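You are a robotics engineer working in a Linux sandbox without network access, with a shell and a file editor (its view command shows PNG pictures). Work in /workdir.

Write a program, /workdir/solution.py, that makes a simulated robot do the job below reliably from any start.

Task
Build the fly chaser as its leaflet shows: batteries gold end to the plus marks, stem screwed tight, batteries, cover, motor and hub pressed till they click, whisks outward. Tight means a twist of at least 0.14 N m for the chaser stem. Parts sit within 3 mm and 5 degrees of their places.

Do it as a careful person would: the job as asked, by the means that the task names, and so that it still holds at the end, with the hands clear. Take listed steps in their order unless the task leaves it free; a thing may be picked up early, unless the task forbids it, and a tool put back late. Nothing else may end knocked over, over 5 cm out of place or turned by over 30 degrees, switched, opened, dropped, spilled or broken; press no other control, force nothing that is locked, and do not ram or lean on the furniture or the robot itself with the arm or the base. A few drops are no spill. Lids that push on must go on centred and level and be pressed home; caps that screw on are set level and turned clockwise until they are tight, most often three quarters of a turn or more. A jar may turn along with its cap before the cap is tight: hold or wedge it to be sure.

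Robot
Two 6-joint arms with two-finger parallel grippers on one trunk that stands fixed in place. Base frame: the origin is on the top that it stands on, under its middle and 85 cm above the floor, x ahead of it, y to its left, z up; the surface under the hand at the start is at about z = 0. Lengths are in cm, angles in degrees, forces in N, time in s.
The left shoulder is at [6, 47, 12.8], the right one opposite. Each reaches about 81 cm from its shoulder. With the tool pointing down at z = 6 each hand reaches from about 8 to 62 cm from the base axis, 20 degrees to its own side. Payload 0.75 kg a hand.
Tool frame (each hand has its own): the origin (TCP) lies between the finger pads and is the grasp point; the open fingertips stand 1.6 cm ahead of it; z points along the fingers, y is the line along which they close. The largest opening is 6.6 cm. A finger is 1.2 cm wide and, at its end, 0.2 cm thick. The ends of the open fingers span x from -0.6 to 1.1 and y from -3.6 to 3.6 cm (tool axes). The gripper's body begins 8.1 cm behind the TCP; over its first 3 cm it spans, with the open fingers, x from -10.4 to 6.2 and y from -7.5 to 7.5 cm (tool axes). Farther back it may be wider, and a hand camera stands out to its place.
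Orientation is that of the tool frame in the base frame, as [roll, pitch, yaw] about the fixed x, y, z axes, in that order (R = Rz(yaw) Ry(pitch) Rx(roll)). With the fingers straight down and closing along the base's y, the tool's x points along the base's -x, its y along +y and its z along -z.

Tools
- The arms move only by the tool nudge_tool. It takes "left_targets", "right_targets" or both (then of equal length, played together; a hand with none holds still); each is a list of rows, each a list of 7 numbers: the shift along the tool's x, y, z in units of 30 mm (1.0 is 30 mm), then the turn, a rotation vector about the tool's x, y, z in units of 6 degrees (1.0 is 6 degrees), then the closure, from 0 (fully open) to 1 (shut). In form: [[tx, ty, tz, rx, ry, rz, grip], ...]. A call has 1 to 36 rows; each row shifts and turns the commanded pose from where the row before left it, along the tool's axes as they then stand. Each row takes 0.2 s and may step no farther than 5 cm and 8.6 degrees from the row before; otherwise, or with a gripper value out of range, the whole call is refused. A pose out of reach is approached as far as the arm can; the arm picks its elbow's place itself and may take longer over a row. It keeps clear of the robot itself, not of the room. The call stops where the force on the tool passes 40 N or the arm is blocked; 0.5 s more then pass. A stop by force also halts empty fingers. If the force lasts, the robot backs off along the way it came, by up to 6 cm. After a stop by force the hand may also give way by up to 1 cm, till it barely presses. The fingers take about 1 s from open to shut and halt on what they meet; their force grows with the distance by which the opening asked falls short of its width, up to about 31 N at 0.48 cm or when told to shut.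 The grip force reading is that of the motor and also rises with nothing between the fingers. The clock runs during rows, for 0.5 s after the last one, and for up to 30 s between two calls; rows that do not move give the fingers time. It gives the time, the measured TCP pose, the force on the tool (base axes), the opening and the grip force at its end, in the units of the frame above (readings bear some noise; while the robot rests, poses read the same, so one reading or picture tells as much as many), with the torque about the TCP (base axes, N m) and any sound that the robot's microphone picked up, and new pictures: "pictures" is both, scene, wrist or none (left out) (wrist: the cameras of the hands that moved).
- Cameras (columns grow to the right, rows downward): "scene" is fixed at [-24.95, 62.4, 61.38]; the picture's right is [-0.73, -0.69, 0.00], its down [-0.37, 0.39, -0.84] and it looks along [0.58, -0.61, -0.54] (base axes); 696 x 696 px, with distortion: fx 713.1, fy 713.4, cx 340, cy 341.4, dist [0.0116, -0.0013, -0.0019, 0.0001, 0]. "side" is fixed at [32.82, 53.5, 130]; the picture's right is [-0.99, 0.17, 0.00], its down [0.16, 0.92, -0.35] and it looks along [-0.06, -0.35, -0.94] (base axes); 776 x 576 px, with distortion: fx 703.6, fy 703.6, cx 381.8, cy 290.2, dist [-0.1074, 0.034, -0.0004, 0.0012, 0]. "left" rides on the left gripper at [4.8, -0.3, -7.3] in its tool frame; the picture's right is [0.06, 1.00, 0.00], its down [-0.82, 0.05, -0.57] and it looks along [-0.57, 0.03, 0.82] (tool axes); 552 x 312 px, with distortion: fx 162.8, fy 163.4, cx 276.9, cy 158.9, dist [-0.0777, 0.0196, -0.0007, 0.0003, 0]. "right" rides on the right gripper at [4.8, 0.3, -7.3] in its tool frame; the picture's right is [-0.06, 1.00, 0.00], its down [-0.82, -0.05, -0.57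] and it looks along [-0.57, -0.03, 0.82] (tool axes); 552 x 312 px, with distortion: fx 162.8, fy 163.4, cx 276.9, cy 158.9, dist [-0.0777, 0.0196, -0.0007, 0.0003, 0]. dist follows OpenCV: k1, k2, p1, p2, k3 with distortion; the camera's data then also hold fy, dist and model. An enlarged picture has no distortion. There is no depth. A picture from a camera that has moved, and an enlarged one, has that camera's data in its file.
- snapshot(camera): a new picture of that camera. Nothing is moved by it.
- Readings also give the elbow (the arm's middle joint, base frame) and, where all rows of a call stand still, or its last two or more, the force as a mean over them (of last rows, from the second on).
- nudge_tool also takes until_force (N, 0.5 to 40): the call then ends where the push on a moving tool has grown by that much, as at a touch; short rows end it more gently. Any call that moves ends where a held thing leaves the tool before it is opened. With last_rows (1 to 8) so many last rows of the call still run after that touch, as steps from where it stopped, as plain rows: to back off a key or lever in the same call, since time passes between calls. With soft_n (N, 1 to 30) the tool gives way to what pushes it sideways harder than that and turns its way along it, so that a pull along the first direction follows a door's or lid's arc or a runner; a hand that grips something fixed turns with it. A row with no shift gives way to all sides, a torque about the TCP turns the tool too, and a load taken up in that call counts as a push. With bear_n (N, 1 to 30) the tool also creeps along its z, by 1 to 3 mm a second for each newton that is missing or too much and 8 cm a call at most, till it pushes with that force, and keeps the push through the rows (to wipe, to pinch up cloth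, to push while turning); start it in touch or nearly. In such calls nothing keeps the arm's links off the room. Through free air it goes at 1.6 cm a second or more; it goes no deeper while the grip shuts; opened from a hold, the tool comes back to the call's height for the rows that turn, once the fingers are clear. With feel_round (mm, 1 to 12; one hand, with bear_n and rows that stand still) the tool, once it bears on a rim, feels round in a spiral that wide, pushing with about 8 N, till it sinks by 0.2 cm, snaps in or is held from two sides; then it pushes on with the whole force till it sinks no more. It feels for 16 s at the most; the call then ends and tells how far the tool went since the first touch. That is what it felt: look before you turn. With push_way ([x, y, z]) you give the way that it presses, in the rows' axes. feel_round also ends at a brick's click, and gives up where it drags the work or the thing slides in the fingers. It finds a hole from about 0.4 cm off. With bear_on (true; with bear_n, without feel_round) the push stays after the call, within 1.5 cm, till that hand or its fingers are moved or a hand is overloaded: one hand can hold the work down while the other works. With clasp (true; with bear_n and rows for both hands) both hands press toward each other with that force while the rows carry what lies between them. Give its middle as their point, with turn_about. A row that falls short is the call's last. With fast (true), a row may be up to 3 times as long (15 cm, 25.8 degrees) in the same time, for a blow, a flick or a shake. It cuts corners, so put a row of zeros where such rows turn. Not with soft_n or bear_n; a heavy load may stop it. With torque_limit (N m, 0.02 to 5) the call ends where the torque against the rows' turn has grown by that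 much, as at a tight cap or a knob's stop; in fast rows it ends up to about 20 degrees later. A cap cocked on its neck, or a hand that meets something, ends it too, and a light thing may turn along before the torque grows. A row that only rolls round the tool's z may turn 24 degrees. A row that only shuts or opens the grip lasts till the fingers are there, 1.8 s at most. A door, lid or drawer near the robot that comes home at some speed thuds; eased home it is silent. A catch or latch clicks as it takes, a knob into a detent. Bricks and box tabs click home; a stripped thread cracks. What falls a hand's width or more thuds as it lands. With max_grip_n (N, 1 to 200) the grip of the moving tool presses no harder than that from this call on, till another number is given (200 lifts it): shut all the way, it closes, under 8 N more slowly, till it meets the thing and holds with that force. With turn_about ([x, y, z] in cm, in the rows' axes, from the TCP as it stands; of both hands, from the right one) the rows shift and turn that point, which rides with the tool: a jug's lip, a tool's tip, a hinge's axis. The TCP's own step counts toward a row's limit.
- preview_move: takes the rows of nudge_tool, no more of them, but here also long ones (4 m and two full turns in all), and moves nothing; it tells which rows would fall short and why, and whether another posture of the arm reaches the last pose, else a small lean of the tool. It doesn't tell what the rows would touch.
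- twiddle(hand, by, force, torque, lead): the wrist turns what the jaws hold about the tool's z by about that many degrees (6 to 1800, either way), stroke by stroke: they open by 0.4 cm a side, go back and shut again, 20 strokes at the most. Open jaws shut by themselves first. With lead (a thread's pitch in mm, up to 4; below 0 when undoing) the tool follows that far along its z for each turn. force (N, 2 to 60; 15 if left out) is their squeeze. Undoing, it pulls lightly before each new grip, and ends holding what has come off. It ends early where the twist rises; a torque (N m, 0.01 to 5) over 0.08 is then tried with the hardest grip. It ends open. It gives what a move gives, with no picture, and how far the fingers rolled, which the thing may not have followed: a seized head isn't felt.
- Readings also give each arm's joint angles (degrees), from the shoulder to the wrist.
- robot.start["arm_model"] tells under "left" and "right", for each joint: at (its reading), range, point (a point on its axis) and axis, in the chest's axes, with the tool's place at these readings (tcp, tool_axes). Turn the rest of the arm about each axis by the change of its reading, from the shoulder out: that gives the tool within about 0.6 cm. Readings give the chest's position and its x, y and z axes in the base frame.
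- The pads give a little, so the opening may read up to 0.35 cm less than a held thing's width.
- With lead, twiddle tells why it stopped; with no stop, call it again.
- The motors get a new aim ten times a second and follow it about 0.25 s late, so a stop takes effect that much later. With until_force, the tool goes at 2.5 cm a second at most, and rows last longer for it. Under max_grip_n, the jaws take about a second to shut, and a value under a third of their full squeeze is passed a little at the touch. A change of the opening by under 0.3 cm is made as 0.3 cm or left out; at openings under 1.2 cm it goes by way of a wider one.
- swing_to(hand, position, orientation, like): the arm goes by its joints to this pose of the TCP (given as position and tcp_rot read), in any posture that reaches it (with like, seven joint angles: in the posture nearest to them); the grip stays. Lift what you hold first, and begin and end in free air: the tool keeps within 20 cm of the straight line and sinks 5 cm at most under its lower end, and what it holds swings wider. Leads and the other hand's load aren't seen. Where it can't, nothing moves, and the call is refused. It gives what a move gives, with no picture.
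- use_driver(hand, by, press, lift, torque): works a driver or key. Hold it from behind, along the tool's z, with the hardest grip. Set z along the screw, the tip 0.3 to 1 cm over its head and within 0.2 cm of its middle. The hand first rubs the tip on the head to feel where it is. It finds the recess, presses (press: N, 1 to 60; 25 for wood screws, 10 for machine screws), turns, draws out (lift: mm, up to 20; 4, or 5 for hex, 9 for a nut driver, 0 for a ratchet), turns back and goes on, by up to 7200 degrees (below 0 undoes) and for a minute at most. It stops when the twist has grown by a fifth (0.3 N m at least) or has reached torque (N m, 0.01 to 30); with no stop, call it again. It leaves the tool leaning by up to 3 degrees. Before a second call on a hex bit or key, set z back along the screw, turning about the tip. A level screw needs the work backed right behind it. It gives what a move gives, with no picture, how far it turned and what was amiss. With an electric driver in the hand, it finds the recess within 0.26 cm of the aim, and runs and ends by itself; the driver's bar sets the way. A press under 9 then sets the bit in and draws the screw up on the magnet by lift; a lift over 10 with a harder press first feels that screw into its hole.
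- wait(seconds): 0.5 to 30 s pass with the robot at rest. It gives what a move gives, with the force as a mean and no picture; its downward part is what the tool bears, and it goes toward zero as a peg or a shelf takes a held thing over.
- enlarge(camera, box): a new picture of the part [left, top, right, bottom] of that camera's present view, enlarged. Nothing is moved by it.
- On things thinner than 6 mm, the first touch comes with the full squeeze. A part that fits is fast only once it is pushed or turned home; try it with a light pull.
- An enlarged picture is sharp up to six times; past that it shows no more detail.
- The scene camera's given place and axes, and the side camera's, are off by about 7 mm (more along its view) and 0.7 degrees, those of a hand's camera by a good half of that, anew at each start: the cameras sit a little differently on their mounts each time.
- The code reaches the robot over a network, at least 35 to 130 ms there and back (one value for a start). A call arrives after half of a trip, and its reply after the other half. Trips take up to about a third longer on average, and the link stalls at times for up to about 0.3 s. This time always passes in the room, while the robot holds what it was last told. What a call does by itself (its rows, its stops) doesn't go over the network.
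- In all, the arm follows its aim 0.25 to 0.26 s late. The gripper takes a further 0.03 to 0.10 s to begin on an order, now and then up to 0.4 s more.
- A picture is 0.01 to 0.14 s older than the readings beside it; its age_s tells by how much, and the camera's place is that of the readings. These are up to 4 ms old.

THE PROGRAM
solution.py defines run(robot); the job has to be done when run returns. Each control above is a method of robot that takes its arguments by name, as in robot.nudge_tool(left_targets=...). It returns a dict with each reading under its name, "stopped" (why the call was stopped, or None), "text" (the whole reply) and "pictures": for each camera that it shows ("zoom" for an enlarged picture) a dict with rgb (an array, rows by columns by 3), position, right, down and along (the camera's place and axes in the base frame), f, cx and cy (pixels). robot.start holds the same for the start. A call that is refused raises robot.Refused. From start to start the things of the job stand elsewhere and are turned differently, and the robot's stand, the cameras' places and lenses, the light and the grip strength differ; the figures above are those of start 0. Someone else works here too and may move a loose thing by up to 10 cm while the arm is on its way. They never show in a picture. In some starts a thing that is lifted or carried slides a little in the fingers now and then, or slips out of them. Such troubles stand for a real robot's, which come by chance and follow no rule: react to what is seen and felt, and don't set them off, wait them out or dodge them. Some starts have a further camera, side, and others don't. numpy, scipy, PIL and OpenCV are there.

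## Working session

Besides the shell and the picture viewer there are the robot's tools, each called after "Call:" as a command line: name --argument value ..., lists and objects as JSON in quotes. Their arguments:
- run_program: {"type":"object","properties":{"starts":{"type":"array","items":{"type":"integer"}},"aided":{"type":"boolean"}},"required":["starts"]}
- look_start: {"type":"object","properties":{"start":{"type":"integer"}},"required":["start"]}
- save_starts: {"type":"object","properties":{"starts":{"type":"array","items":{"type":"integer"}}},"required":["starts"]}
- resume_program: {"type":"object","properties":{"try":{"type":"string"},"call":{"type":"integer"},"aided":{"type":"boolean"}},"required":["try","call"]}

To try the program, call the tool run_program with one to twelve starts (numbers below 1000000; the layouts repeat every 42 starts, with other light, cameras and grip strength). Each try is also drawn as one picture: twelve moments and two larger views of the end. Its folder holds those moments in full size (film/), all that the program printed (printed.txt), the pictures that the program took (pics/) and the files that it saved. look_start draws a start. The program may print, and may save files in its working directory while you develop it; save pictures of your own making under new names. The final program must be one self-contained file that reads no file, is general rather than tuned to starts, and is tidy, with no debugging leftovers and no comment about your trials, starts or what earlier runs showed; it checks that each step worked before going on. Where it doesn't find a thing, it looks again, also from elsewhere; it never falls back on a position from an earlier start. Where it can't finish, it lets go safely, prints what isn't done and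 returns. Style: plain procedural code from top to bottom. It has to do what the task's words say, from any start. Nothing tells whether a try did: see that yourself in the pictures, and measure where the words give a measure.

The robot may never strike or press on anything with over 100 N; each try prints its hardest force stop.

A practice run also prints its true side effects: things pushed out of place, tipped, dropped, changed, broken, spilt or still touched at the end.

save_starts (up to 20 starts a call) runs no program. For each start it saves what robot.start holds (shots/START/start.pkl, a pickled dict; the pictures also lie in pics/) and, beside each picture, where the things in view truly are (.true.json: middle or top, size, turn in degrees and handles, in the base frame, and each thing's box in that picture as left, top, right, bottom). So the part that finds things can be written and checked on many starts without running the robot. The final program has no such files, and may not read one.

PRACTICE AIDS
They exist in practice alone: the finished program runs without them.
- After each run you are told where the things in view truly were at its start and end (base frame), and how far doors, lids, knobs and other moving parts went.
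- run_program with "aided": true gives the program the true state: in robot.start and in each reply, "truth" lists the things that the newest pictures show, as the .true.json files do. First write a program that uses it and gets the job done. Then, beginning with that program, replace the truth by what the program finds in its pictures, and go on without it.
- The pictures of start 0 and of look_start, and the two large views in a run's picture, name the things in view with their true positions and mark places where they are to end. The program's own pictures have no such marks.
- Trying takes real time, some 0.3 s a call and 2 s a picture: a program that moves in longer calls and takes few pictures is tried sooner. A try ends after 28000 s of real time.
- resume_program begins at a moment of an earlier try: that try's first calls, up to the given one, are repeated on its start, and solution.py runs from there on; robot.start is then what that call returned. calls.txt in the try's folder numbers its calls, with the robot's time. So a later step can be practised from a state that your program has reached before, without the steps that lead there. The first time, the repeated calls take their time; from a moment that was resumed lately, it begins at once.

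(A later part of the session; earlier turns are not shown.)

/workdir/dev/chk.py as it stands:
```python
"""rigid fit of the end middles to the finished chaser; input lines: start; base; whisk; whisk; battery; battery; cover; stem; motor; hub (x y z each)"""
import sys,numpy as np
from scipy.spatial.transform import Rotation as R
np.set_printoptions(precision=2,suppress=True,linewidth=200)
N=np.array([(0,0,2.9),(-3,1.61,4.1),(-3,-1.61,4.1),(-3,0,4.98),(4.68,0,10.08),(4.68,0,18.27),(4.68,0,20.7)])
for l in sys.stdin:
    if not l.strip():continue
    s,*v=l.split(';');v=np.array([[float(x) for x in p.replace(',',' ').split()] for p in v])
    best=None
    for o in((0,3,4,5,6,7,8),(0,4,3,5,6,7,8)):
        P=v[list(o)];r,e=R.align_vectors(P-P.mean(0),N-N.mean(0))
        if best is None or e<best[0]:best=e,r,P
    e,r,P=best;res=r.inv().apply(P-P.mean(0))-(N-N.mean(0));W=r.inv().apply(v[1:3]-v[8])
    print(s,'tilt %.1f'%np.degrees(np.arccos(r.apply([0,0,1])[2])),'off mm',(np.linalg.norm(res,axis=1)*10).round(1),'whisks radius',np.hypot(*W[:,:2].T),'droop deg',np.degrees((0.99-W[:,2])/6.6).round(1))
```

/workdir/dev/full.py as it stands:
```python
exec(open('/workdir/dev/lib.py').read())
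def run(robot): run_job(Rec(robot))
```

Call:
run_program --starts '[473823,574548,102451,766979,554713,231892]' --aided false

```text
start 473823: the program ran to its end; ended at 1181 s after 1022 calls; force stops 0; side effects: none; picture: runs/088_start473823/film.png
truly, at the start (base frame, cm): fly chaser base middle [22.3, 16.8, 2.9], turned 123.0 degrees; pink fly whisk middle [31.5, 34.1, 2.4], turned -102.0 degrees; pink fly whisk middle [45.9, 40.4, 1.2], turned -95.0 degrees; chaser battery middle [34.5, 52.5, 0.7], turned -32.0 degrees; chaser battery middle [14.8, 31.3, 0.7], turned 105.0 degrees; battery cover middle [26.0, 1.9, 2.8], turned 81.0 degrees; chaser stem middle [37.7, 1.0, 7.5], turned 90.0 degrees; motor head middle [41.9, -2.7, 2.4], turned 121.0 degrees; red rotor hub middle [29.5, -6.6, 1.6], turned -179.0 degrees; impulse bag sealer film dial middle [49.9, -49.5, 5.6], turned to 0.0 degrees (shut 0.0, open 90.0); wafer rolls bag middle [31.9, -38.9, 1.3]; impulse bag sealer press arm middle [55.0, -31.4, 13.2], turned to -24.0 degrees (shut -24.0, open 0.0); impulse bag sealer middle [50.0, -35.0, 4.3], turned -90.0 degrees; market dial scale pan middle [55.2, 40.2, 20.3], slid to 0.0 (shut 0.0, open 1.6); ribbon reel middle [47.0, -65.0, 1.1], turned 90.0 degrees; label printer print button middle [51.0, 54.5, 7.8], slid to -0.0 (shut 0.0, open 0.2)
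truly, at the end (base frame, cm): fly chaser base middle [22.0, 16.9, 2.9], turned 120.0 degrees; pink fly whisk middle [24.1, 13.4, 21.4], turned -60.0 degrees; pink fly whisk middle [15.3, 28.4, 21.4], turned 120.0 degrees; chaser battery middle [22.1, 13.5, 4.1], turned 119.0 degrees; chaser battery middle [24.9, 15.1, 4.1], turned 120.0 degrees; battery cover middle [23.5, 14.3, 5.0], turned -60.0 degrees; chaser stem middle [19.7, 20.9, 10.1], turned -65.0 degrees; motor head middle [19.7, 20.9, 18.3], turned -84.0 degrees; red rotor hub middle [19.7, 20.9, 20.7], turned 120.0 degrees; wafer rolls bag middle [31.9, -38.9, 1.3]; market dial scale pan middle [55.4, 40.6, 20.3], slid to -0.0 (shut 0.0, open 1.6); cookie can lid middle [26.5, 53.5, 0.2], turned 90.0 degrees; order card middle [28.0, -22.0, 0.0], turned -90.0 degrees; impulse bag sealer press arm middle [55.0, -31.4, 13.2], turned to -24.0 degrees (shut -24.0, open 0.0); empty cookie can middle [27.0, 64.0, 5.0], turned 90.0 degrees; small parts board middle [32.2, 16.1, 1.6], turned -90.0 degrees
truly, parts that move: impulse bag sealer film dial turns from 0 (shut) to 90 (open) degrees: 0 at the start, 0 to 0 on the way, 0 at the end; impulse bag sealer press arm turns from -24 (shut) to 0 (open) degrees: -24 at the start, -24 to -24 on the way, -24 at the end; market dial scale pan slides from 0 (shut) to 16 (open) mm: 0 at the start, 0 to 0 on the way, -0 at the end; label printer print button slides from 0 (shut) to 2 (open) mm: -0 at the start, -0 to -0 on the way, -0 at the end; label printer roll cover turns from 0 (shut) to 100 (open) degrees: -0 at the start, -0 to -0 on the way, -0 at the end

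start 574548: the program ran to its end; ended at 1016 s after 904 calls; force stops 0; side effects: none; picture: runs/088_start574548/film.png
truly, at the start (base frame, cm): fly chaser base middle [20.7, 4.7, 2.8], turned -45.0 degrees; pink fly whisk middle [44.1, 30.0, 0.8], turned 96.0 degrees; pink fly whisk middle [38.7, 36.6, 1.0], turned 95.0 degrees; chaser battery middle [21.6, 30.6, 1.5], turned -114.0 degrees; chaser battery middle [30.9, 29.0, 1.5], turned 89.0 degrees; battery cover middle [19.7, -24.3, 2.5], turned 88.0 degrees; chaser stem middle [37.7, -9.0, 7.5], turned 90.0 degrees; motor head middle [46.7, -10.8, 1.7], turned 16.0 degrees; red rotor hub middle [32.3, -9.7, 1.6], turned 26.0 degrees; small parts board middle [32.2, 6.0, 1.6], turned -90.0 degrees; cookie can lid middle [26.5, 43.5, 0.2], turned 90.0 degrees; label printer print button middle [51.0, 44.5, 7.8], slid to -0.0 (shut 0.0, open 0.2); fly chaser leaflet middle [58.0, -4.5, 13.3], turned -90.0 degrees; empty cookie can middle [27.0, 54.0, 5.0], turned 90.0 degrees; label printer roll cover middle [58.3, 47.0, 10.4], turned to -0.0 degrees (shut 0.0, open 100.0); market dial scale pan middle [64.3, 27.4, 20.3], slid to -0.0 (shut 0.0, open 1.6)
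truly, at the end (base frame, cm): fly chaser base middle [20.5, 4.8, 2.8], turned -44.0 degrees; pink fly whisk middle [16.1, -4.4, 21.0], turned -134.0 degrees; pink fly whisk middle [28.3, 7.9, 22.0], turned 45.0 degrees; chaser battery middle [17.2, 5.8, 3.7], turned -45.0 degrees; chaser battery middle [19.4, 8.1, 3.8], turned -44.0 degrees; battery cover middle [18.2, 7.0, 4.6], turned -44.0 degrees; chaser stem middle [23.2, 1.7, 10.2], turned -36.0 degrees; motor head middle [22.5, 1.7, 18.3], turned -143.0 degrees; red rotor hub middle [22.3, 1.8, 20.8], turned -135.0 degrees; cookie can lid middle [26.5, 43.5, 0.2], turned 90.0 degrees; order card middle [28.0, -32.0, 0.0], turned -90.0 degrees; empty cookie can middle [27.0, 54.0, 5.0], turned 90.0 degrees; wafer rolls bag middle [31.9, -48.9, 1.3]; cookie can lid middle [27.0, 65.0, 10.2], turned 90.0 degrees; impulse bag sealer press arm middle [55.0, -41.4, 13.2], turned to -24.0 degrees (shut -24.0, open 0.0); label printer print button middle [51.0, 44.5, 7.8], slid to -0.0 (shut 0.0, open 0.2)
truly, parts that move: label printer print button slides from 0 (shut) to 2 (open) mm: -0 at the start, -0 to -0 on the way, -0 at the end; label printer roll cover turns from 0 (shut) to 100 (open) degrees: -0 at the start, -0 to -0 on the way, -0 at the end; market dial scale pan slides from 0 (shut) to 16 (open) mm: -0 at the start, -0 to -0 on the way, -0 at the end; impulse bag sealer press arm turns from -24 (shut) to 0 (open) degrees: -24 at the start, -24 to -24 on the way, -24 at the end; impulse bag sealer film dial turns from 0 (shut) to 90 (open) degrees: 0 at the start, 0 to 0 on the way, 0 at the end

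start 102451: the program ran to its end; ended at 1045 s after 978 calls; force stops 0; side effects: none; picture: runs/088_start102451/film.png
truly, at the start (base frame, cm): fly chaser base middle [31.3, 5.7, 2.9], turned 44.0 degrees; pink fly whisk middle [32.5, 22.9, 2.4], turned -54.0 degrees; pink fly whisk middle [44.4, 27.4, 0.8], turned -63.0 degrees; chaser battery middle [21.6, 30.1, 1.5], turned 128.0 degrees; chaser battery middle [23.9, 38.7, 1.2], turned -57.0 degrees; battery cover middle [23.1, -8.9, 2.8], turned 28.0 degrees; chaser stem middle [37.7, -9.0, 7.5], turned 90.0 degrees; motor head middle [46.4, -22.7, 1.9], turned -51.0 degrees; red rotor hub middle [32.2, -11.6, 1.6], turned -120.0 degrees; market dial scale pan middle [61.2, 28.4, 20.3], slid to 0.0 (shut 0.0, open 1.6); small parts board middle [32.2, 6.0, 1.6], turned -90.0 degrees; market dial scale middle [60.9, 28.4, 8.5], turned -93.0 degrees; label printer print button middle [51.0, 44.5, 7.8], slid to -0.0 (shut 0.0, open 0.2); cookie can lid middle [26.6, 43.6, 0.2], turned 90.0 degrees; fly chaser leaflet middle [58.0, -4.5, 13.3], turned -90.0 degrees; label printer roll cover middle [58.3, 47.0, 10.4], turned to -0.0 degrees (shut 0.0, open 100.0)
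truly, at the end (base frame, cm): fly chaser base middle [31.4, 5.7, 2.9], turned 44.0 degrees; pink fly whisk middle [42.1, 4.6, 21.5], turned -30.0 degrees; pink fly whisk middle [27.2, 13.3, 21.3], turned 150.0 degrees; chaser battery middle [30.4, 2.5, 4.2], turned 45.0 degrees; chaser battery middle [28.1, 4.8, 4.1], turned 44.0 degrees; battery cover middle [29.3, 3.6, 5.0], turned -136.0 degrees; chaser stem middle [34.7, 8.9, 10.1], turned 180.0 degrees; motor head middle [34.7, 8.9, 18.3], turned -7.0 degrees; red rotor hub middle [34.7, 9.0, 20.7], turned 150.0 degrees; cookie can lid middle [26.7, 43.6, 0.2], turned 90.0 degrees; order card middle [28.0, -32.0, 0.0], turned -90.0 degrees; empty cookie can middle [27.0, 54.0, 5.0], turned 90.0 degrees; wafer rolls bag middle [31.9, -48.9, 1.3]; cookie can lid middle [27.0, 65.0, 10.2], turned 90.0 degrees; label printer print button middle [51.0, 44.5, 7.8], slid to -0.0 (shut 0.0, open 0.2); impulse bag sealer press arm middle [55.0, -41.4, 13.2], turned to -24.0 degrees (shut -24.0, open 0.0)
truly, parts that move: market dial scale pan slides from 0 (shut) to 16 (open) mm: 0 at the start, 0 to 0 on the way, 0 at the end; label printer print button slides from 0 (shut) to 2 (open) mm: -0 at the start, -0 to -0 on the way, -0 at the end; label printer roll cover turns from 0 (shut) to 100 (open) degrees: -0 at the start, -0 to -0 on the way, -0 at the end; impulse bag sealer press arm turns from -24 (shut) to 0 (open) degrees: -24 at the start, -24 to -24 on the way, -24 at the end; impulse bag sealer film dial turns from 0 (shut) to 90 (open) degrees: 0 at the start, 0 to 0 on the way, 0 at the end

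start 766979: the program ran to its end; ended at 1094 s after 994 calls; force stops 0; side effects: none; picture: runs/088_start766979/film.png
truly, at the start (base frame, cm): fly chaser base middle [30.5, 13.5, 2.9], turned 125.0 degrees; pink fly whisk middle [27.0, 44.5, 1.0], turned 107.0 degrees; pink fly whisk middle [38.7, 32.4, 2.4], turned -90.0 degrees; chaser battery middle [42.7, 25.0, 1.5], turned 72.0 degrees; chaser battery middle [15.1, 28.3, 0.7], turned -54.0 degrees; battery cover middle [21.4, -5.1, 2.8], turned 50.0 degrees; chaser stem middle [37.7, -4.0, 7.5], turned 90.0 degrees; motor head middle [44.9, -13.8, 2.2], turned -78.0 degrees; red rotor hub middle [28.5, -16.9, 1.6], turned 86.0 degrees; market dial scale pan middle [57.4, 33.7, 20.3], slid to 0.0 (shut 0.0, open 1.6); small parts board middle [32.2, 11.0, 1.6], turned -90.0 degrees; market dial scale middle [57.1, 33.7, 8.5], turned -103.0 degrees; cookie can lid middle [26.5, 48.5, 0.2], turned 90.0 degrees; fly chaser leaflet middle [58.0, 0.5, 13.3], turned -90.0 degrees; empty cookie can middle [27.0, 59.0, 5.0], turned 90.0 degrees; label printer roll cover middle [58.3, 52.0, 10.4], turned to -0.0 degrees (shut 0.0, open 100.0)
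truly, at the end (base frame, cm): fly chaser base middle [30.4, 13.6, 2.9], turned 125.0 degrees; pink fly whisk middle [22.8, 24.5, 21.4], turned 125.0 degrees; pink fly whisk middle [32.8, 10.3, 21.4], turned -55.0 degrees; chaser battery middle [33.5, 12.1, 4.1], turned 125.0 degrees; chaser battery middle [30.9, 10.3, 4.1], turned 125.0 degrees; battery cover middle [32.2, 11.2, 5.0], turned 125.0 degrees; chaser stem middle [27.8, 17.4, 10.1], turned 108.0 degrees; motor head middle [27.8, 17.4, 18.3], turned -148.0 degrees; red rotor hub middle [27.8, 17.4, 20.7], turned 125.0 degrees; wafer rolls bag middle [32.0, -43.9, 1.3]; cookie can lid middle [26.5, 48.5, 0.2], turned 90.0 degrees; order card middle [28.0, -27.0, 0.0], turned -90.0 degrees; empty cookie can middle [27.0, 59.0, 5.0], turned 90.0 degrees; market dial scale pan middle [57.4, 33.7, 20.3], slid to 0.0 (shut 0.0, open 1.6); impulse bag sealer press arm middle [55.0, -36.4, 13.2], turned to -24.0 degrees (shut -24.0, open 0.0); label printer print button middle [51.0, 49.5, 7.8], slid to -0.0 (shut 0.0, open 0.2)
truly, parts that move: market dial scale pan slides from 0 (shut) to 16 (open) mm: 0 at the start, 0 to 0 on the way, 0 at the end; label printer roll cover turns from 0 (shut) to 100 (open) degrees: -0 at the start, -0 to -0 on the way, -0 at the end; label printer print button slides from 0 (shut) to 2 (open) mm: -0 at the start, -0 to -0 on the way, -0 at the end; impulse bag sealer press arm turns from -24 (shut) to 0 (open) degrees: -24 at the start, -24 to -24 on the way, -24 at the end; impulse bag sealer film dial turns from 0 (shut) to 90 (open) degrees: 0 at the start, 0 to 0 on the way, 0 at the end; can seamer lifting lever turns from 0 (shut) to 50 (open) degrees: 0 at the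 start, 0 to 0 on the way, 0 at the end
battery: the battery is not where it was seen
battery: the battery is not where it should be

start 554713: the program ran to its end; ended at 908 s after 753 calls; force stops 0; side effects: none; picture: runs/088_start554713/film.png
truly, at the start (base frame, cm): fly chaser base middle [22.4, 18.9, 2.8], turned -179.0 degrees; pink fly whisk middle [31.1, 41.2, 1.2], turned 99.0 degrees; pink fly whisk middle [34.9, 29.8, 2.4], turned 3.0 degrees; chaser battery middle [18.0, 45.2, 0.7], turned -122.0 degrees; chaser battery middle [21.0, 27.7, 1.5], turned 119.0 degrees; battery cover middle [26.1, -3.1, 2.8], turned -27.0 degrees; chaser stem middle [37.7, -4.0, 7.5], turned 90.0 degrees; motor head middle [40.1, 0.9, 2.4], turned -171.0 degrees; red rotor hub middle [24.8, -18.1, 1.6], turned 27.0 degrees; small parts board middle [32.2, 11.0, 1.6], turned -90.0 degrees; fly chaser leaflet middle [55.6, 0.5, 13.3], turned -90.0 degrees; order card middle [28.0, -27.0, 0.0], turned -90.0 degrees; market dial scale pan middle [64.3, 33.2, 20.3], slid to -0.0 (shut 0.0, open 1.6); cookie can lid middle [26.5, 48.5, 0.2], turned 90.0 degrees; label printer print button middle [51.0, 49.5, 7.8], slid to -0.0 (shut 0.0, open 0.2); market dial scale middle [64.0, 33.2, 8.5], turned -94.0 degrees
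truly, at the end (base frame, cm): fly chaser base middle [22.6, 18.8, 2.8], turned -179.0 degrees; pink fly whisk middle [31.3, 41.2, 1.1], turned 101.0 degrees; pink fly whisk middle [35.1, 29.6, 2.4], turned 3.0 degrees; chaser battery middle [18.1, 45.2, 0.7], turned -121.0 degrees; chaser battery middle [25.5, 20.5, 4.1], turned -178.0 degrees; battery cover middle [26.2, -3.2, 2.8], turned -28.0 degrees; chaser stem middle [37.8, -4.1, 7.5], turned 90.0 degrees; motor head middle [40.2, 0.7, 2.4], turned -172.0 degrees; red rotor hub middle [24.8, -18.2, 1.6], turned 26.0 degrees; wafer rolls bag middle [32.0, -43.9, 1.3]; cookie can lid middle [26.5, 48.5, 0.2], turned 90.0 degrees; order card middle [28.0, -27.0, 0.0], turned -90.0 degrees; empty cookie can middle [27.0, 59.0, 5.0], turned 90.0 degrees; impulse bag sealer press arm middle [55.0, -36.4, 13.2], turned to -24.0 degrees (shut -24.0, open 0.0); label printer print button middle [51.0, 49.5, 7.8], slid to -0.0 (shut 0.0, open 0.2); cookie can lid middle [27.0, 70.0, 10.2], turned 90.0 degrees
truly, parts that move: market dial scale pan slides from 0 (shut) to 16 (open) mm: -0 at the start, -0 to -0 on the way, -0 at the end; label printer print button slides from 0 (shut) to 2 (open) mm: -0 at the start, -0 to -0 on the way, -0 at the end; impulse bag sealer press arm turns from -24 (shut) to 0 (open) degrees: -24 at the start, -24 to -24 on the way, -24 at the end; impulse bag sealer film dial turns from 0 (shut) to 90 (open) degrees: 0 at the start, 0 to 0 on the way, 0 at the end; label printer roll cover turns from 0 (shut) to 100 (open) degrees: -0 at the start, -0 to -0 on the way, -0 at the end
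battery: left hand out of reach, approached as far as the arm can
battery: the fingers do not get at the battery
battery: the fingers do not get at the battery
battery: the fingers do not get at the battery
battery: left hand out of reach, approached as far as the arm can
battery: the fingers do not get at the battery
battery: left hand out of reach, approached as far as the arm can
battery: left hand out of reach, approached as far as the arm can
battery: the fingers do not get at the battery
battery: the fingers do not get at the battery
battery: left hand out of reach, approached as far as the arm can
battery: left hand out of reach, approached as far as the arm can
battery: the fingers do not get at the battery
battery: the fingers do not get at the battery
battery: left hand out of reach, approached as far as the arm can
Giving up: the battery is not home. Not fitted: battery, cover, stem, motor, hub, whisk, whisk.

start 231892: the program ran to its end; ended at 1185 s after 1088 calls; force stops 0; side effects: none; picture: runs/088_start231892/film.png
truly, at the start (base frame, cm): fly chaser base middle [28.2, 4.3, 2.9], turned -71.0 degrees; pink fly whisk middle [42.4, 23.7, 1.2], turned -105.0 degrees; pink fly whisk middle [30.1, 26.5, 2.4], turned -76.0 degrees; chaser battery middle [22.0, 34.4, 1.5], turned -77.0 degrees; chaser battery middle [12.0, 33.5, 0.7], turned -86.0 degrees; battery cover middle [15.0, -11.5, 2.7], turned 56.0 degrees; chaser stem middle [32.7, -9.0, 7.5], turned 90.0 degrees; motor head middle [35.3, -18.0, 2.4], turned -136.0 degrees; red rotor hub middle [18.7, -24.6, 1.6], turned -47.0 degrees; fly chaser leaflet middle [53.5, -2.4, 13.3], turned -89.0 degrees; small parts board middle [27.2, 6.0, 1.6], turned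 -90.0 degrees; market dial scale pan middle [58.4, 29.7, 20.3], slid to -0.0 (shut 0.0, open 1.6); label printer print button middle [46.0, 44.5, 7.8], slid to -0.0 (shut 0.0, open 0.2); market dial scale middle [58.0, 29.7, 8.5], turned -95.0 degrees; label printer roll cover middle [53.3, 47.0, 10.4], turned to -0.0 degrees (shut 0.0, open 100.0); cookie can lid middle [21.5, 43.5, 0.2], turned 90.0 degrees
truly, at the end (base frame, cm): fly chaser base middle [28.2, 4.3, 2.9], turned -71.0 degrees; pink fly whisk middle [29.5, 8.6, 21.5], turned 91.0 degrees; pink fly whisk middle [29.8, -8.8, 21.4], turned -89.0 degrees; chaser battery middle [25.7, 6.6, 4.1], turned -70.0 degrees; chaser battery middle [28.7, 7.6, 4.1], turned -72.0 degrees; battery cover middle [27.2, 7.1, 5.0], turned -71.0 degrees; chaser stem middle [29.7, -0.1, 10.1], turned -171.0 degrees; motor head middle [29.7, -0.1, 18.3], turned -116.0 degrees; red rotor hub middle [29.7, -0.1, 20.7], turned 91.0 degrees; impulse bag sealer press arm middle [50.0, -41.4, 13.2], turned to -24.0 degrees (shut -24.0, open 0.0); order card middle [23.0, -32.0, 0.0], turned -90.0 degrees; cookie can lid middle [21.5, 43.5, 0.2], turned 90.0 degrees; wafer rolls bag middle [26.9, -48.9, 1.3]; empty cookie can middle [22.0, 54.0, 5.0], turned 90.0 degrees; label printer print button middle [46.0, 44.5, 7.8], slid to -0.0 (shut 0.0, open 0.2); cookie can lid middle [22.0, 65.0, 10.2], turned 90.0 degrees
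truly, parts that move: market dial scale pan slides from 0 (shut) to 16 (open) mm: -0 at the start, -0 to -0 on the way, -0 at the end; label printer print button slides from 0 (shut) to 2 (open) mm: -0 at the start, -0 to -0 on the way, -0 at the end; label printer roll cover turns from 0 (shut) to 100 (open) degrees: -0 at the start, -0 to -0 on the way, -0 at the end; impulse bag sealer press arm turns from -24 (shut) to 0 (open) degrees: -24 at the start, -24 to -24 on the way, -24 at the end; impulse bag sealer film dial turns from 0 (shut) to 90 (open) degrees: 0 at the start, 0 to 0 on the way, 0 at the end
battery: the battery is not where it was seen
battery: the battery is not where it should be
```

```bash
cd /workdir; cat >> dev/fin2.txt <<'E'
473823; 22.0, 16.9, 2.9; 24.1, 13.4, 21.4; 15.3, 28.4, 21.4; 22.1, 13.5, 4.1; 24.9, 15.1, 4.1; 23.5, 14.3, 5.0; 19.7, 20.9, 10.1; 19.7, 20.9, 18.3; 19.7, 20.9, 20.7
574548; 20.5, 4.8, 2.8; 16.1, -4.4, 21.0; 28.3, 7.9, 22.0; 17.2, 5.8, 3.7; 19.4, 8.1, 3.8; 18.2, 7.0, 4.6; 23.2, 1.7, 10.2; 22.5, 1.7, 18.3; 22.3, 1.8, 20.8
102451; 31.4, 5.7, 2.9; 42.1, 4.6, 21.5; 27.2, 13.3, 21.3; 30.4, 2.5, 4.2; 28.1, 4.8, 4.1; 29.3, 3.6, 5.0; 34.7, 8.9, 10.1; 34.7, 8.9, 18.3; 34.7, 9.0, 20.7
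766979; 30.4, 13.6, 2.9; 22.8, 24.5, 21.4; 32.8, 10.3, 21.4; 33.5, 12.1, 4.1; 30.9, 10.3, 4.1; 32.2, 11.2, 5.0; 27.8, 17.4, 10.1; 27.8, 17.4, 18.3; 27.8, 17.4, 20.7
231892; 28.2, 4.3, 2.9; 29.5, 8.6, 21.5; 29.8, -8.8, 21.4; 25.7, 6.6, 4.1; 28.7, 7.6, 4.1; 27.2, 7.1, 5.0; 29.7, -0.1, 10.1; 29.7, -0.1, 18.3; 29.7, -0.1, 20.7
E
python3 dev/chk.py < dev/fin2.txt | tail -5; awk '$1>181 && $1<300' runs/086_start8503/log.txt | cut -c1-330; cp dev/full.py solution.py
```

```text
473823 tilt 0.2 off mm [0.1 0.1 0.1 0.3 0.3 0.1 0.2] whisks radius [8.69 8.7 ] droop deg [2.2 2.8]
574548 tilt 5.0 off mm [0.7 0.2 0.7 0.3 0.6 0.9 0.3] whisks radius [8.75 8.61] droop deg [2.9 2. ]
102451 tilt 0.3 off mm [0.2 0.4 1.  0.6 0.7 0.6 0.5] whisks radius [8.61 8.64] droop deg [2.  3.1]
766979 tilt 0.3 off mm [0.5 0.6 0.2 0.3 0.5 0.1 0.3] whisks radius [8.69 8.68] droop deg [2.8 2.2]
231892 tilt 0.2 off mm [0.3 0.5 0.2 0.3 0.3 0.1 0.2] whisks radius [8.7 8.7] droop deg [1.5 2.7]
189 lying 0.78
189 battery  m0.78 d[ 1.22 -0.21  0.13] yaw -1 tilt 0/79
189 misfit [  7.01 -27.9   -3.18] 57.57
189 plan left direct 30.95 [0.2  0.44 0.99] [-0.34  0.22 -0.91] 1.44 0.8 
194 hover 0.8 116 [ 0.02  0.01 -0.02 -1.22  0.76  0.68]
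212 creep 189:1,8/0 166:-3,5/0 155:-4,5/1 148:-8,9/2 146:-8,8/1 146:-7,8/1 145:-7,8/0 145:-6,9/1 144:-6,9/1 144:-7,8/1 144:-7,8/1 144:-7,8/0 142:-6,8/1 143:-7,8/2 142:-7,8/1 142:-7,8/1 141:-6,5/2 [-0.58  0.33 -1.25]
212 TROUBLE the fingers do not get at the battery
221 chaser 0.8 [0.02 0.01 0.02 0.3  0.27 0.3 ]
228 lying 0.76
228 battery  m0.76 d[ 1.27 -0.23  0.1 ] yaw -0 tilt 0/79
228   by board 0.98 [ 0.06 -0.01 -0.02 -0.   -0.    0.01]
228 misfit [  6.85 -27.9   -3.4 ] 57.33
228 plan left direct 45.06 [0.2  0.44 0.99] [-0.34  0.22 -0.91] 1.44 0.8 
233 hover 0.8 116 [-0.07  0.01 -0.01 -1.37  0.84  0.58]
250 creep 183:-1,6/0 164:-9,6/0 160:-13,8/1 159:-13,7/1 158:-12,7/1 157:-12,7/0 156:-11,6/1 156:-11,6/0 155:-12,6/1 155:-12,6/1 155:-11,6/0 155:-11,6/1 155:-11,6/1 154:-11,7/0 154:-11,6/0 154:-11,6/1 [-0.66  0.36 -1.35]
250 TROUBLE the fingers do not get at the battery
259 chaser 0.75 [ 0.02  0.04  0.03 -0.2  -0.16  0.01]
266 lying 0.74
266 battery  m0.74 d[ 1.2  -0.2   0.04] yaw -1 tilt 0/79
266 misfit [  6.93 -27.89  -3.38] 57.26
266 plan left direct 61.91 [-0.11  0.59  1.34] [-0.45  0.04 -0.89] 1.44 0.8 
271 hover 0.88 109 [ 0.18  0.03  0.23 -0.56  0.36  0.35]
281 creep 184:6,-2/0 160:0,-5/0 138:-3,-4/0 123:-4,-6/0 100:-1,-5/0 83:-1,-4/0 64:-1,-5/1 40:-2,-6/0 19:-4,-6/0 [0.02 0.05 0.01]
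282 shut 1.3 33.1
285 held 0.78 [ 0.08 -0.01 -0.01 -0.17  2.1  -0.8 ]
285 carry left direct 2.07
289 held 0.67 [ 0.   -0.    0.   -0.03 -0.33 -0.09]
292 cmp 0.57 0.72 held [-0.03 -0.01  0.04  0.01 -0.59  0.08] on [ 0.04 -0.01 -0.02 -0.27 -0.07 -0.28]
298 cmp 0.7 0.65 held [-0.03  0.02  0.06  0.03  0.4   0.07] on [-0.01 -0.04  0.04 -0.15  0.58  0.1 ]
```

View /workdir/runs/088_start554713/film.png

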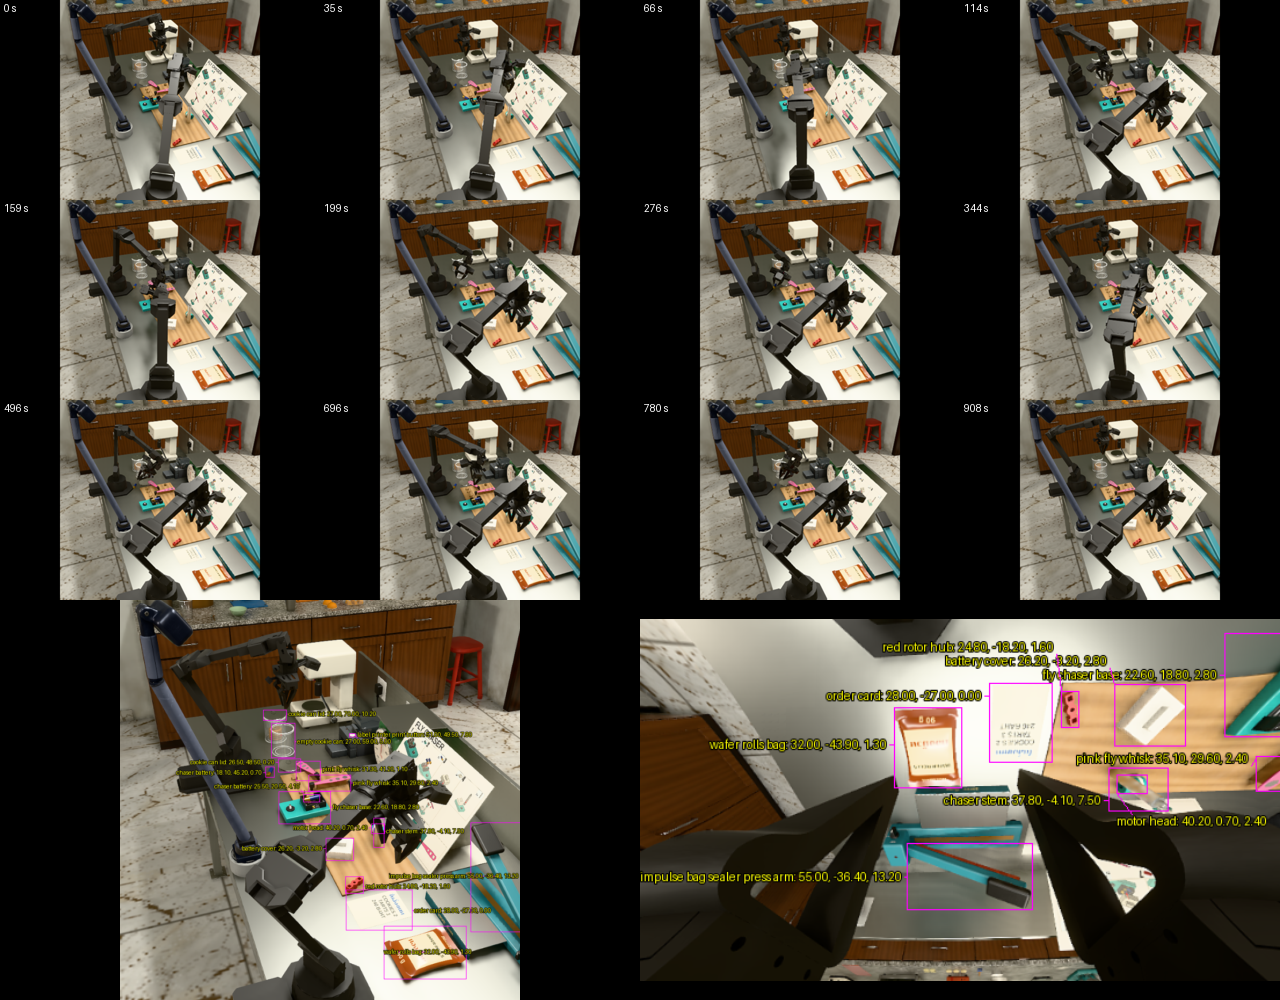

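Call:
run_program --starts '[554713]' --aided true

```text
start 554713: the program ran to its end; ended at 1031 s after 961 calls; force stops 0; side effects: none; picture: runs/089_start554713/film.png
truly, at the start (base frame, cm): fly chaser base middle [22.4, 18.9, 2.8], turned -179.0 degrees; pink fly whisk middle [31.1, 41.2, 1.2], turned 99.0 degrees; pink fly whisk middle [34.9, 29.8, 2.4], turned 3.0 degrees; chaser battery middle [18.0, 45.2, 0.7], turned -122.0 degrees; chaser battery middle [21.0, 27.7, 1.5], turned 119.0 degrees; battery cover middle [26.1, -3.1, 2.8], turned -27.0 degrees; chaser stem middle [37.7, -4.0, 7.5], turned 90.0 degrees; motor head middle [40.1, 0.9, 2.4], turned -171.0 degrees; red rotor hub middle [24.8, -18.1, 1.6], turned 27.0 degrees; small parts board middle [32.2, 11.0, 1.6], turned -90.0 degrees; fly chaser leaflet middle [55.6, 0.5, 13.3], turned -90.0 degrees; order card middle [28.0, -27.0, 0.0], turned -90.0 degrees; market dial scale pan middle [64.3, 33.2, 20.3], slid to -0.0 (shut 0.0, open 1.6); cookie can lid middle [26.5, 48.5, 0.2], turned 90.0 degrees; label printer print button middle [51.0, 49.5, 7.8], slid to -0.0 (shut 0.0, open 0.2); market dial scale middle [64.0, 33.2, 8.5], turned -94.0 degrees
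truly, at the end (base frame, cm): fly chaser base middle [21.8, 18.9, 2.8], turned 173.0 degrees; pink fly whisk middle [17.6, 28.1, 21.1], turned 83.0 degrees; pink fly whisk middle [15.5, 10.9, 21.1], turned -97.0 degrees; chaser battery middle [24.5, 17.0, 4.1], turned 173.0 degrees; chaser battery middle [24.9, 20.2, 4.1], turned 173.0 degrees; battery cover middle [24.7, 18.6, 4.9], turned 173.0 degrees; chaser stem middle [17.0, 19.4, 9.8], turned -6.0 degrees; motor head middle [16.7, 19.5, 17.9], turned 9.0 degrees; red rotor hub middle [16.6, 19.5, 20.4], turned -97.0 degrees; wafer rolls bag middle [32.0, -43.9, 1.3]; cookie can lid middle [26.5, 48.5, 0.2], turned 90.0 degrees; order card middle [28.0, -27.0, 0.0], turned -90.0 degrees; empty cookie can middle [27.0, 59.0, 5.0], turned 90.0 degrees; impulse bag sealer press arm middle [55.0, -36.4, 13.2], turned to -24.0 degrees (shut -24.0, open 0.0); label printer print button middle [51.0, 49.5, 7.8], slid to -0.0 (shut 0.0, open 0.2); cookie can lid middle [27.0, 70.0, 10.2], turned 90.0 degrees
truly, parts that move: market dial scale pan slides from 0 (shut) to 16 (open) mm: -0 at the start, -0 to -0 on the way, -0 at the end; label printer print button slides from 0 (shut) to 2 (open) mm: -0 at the start, -0 to -0 on the way, -0 at the end; impulse bag sealer press arm turns from -24 (shut) to 0 (open) degrees: -24 at the start, -24 to -24 on the way, -24 at the end; impulse bag sealer film dial turns from 0 (shut) to 90 (open) degrees: 0 at the start, 0 to 0 on the way, 0 at the end; label printer roll cover turns from 0 (shut) to 100 (open) degrees: -0 at the start, -0 to -0 on the way, -0 at the end
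battery: left hand out of reach, approached as far as the arm can
```

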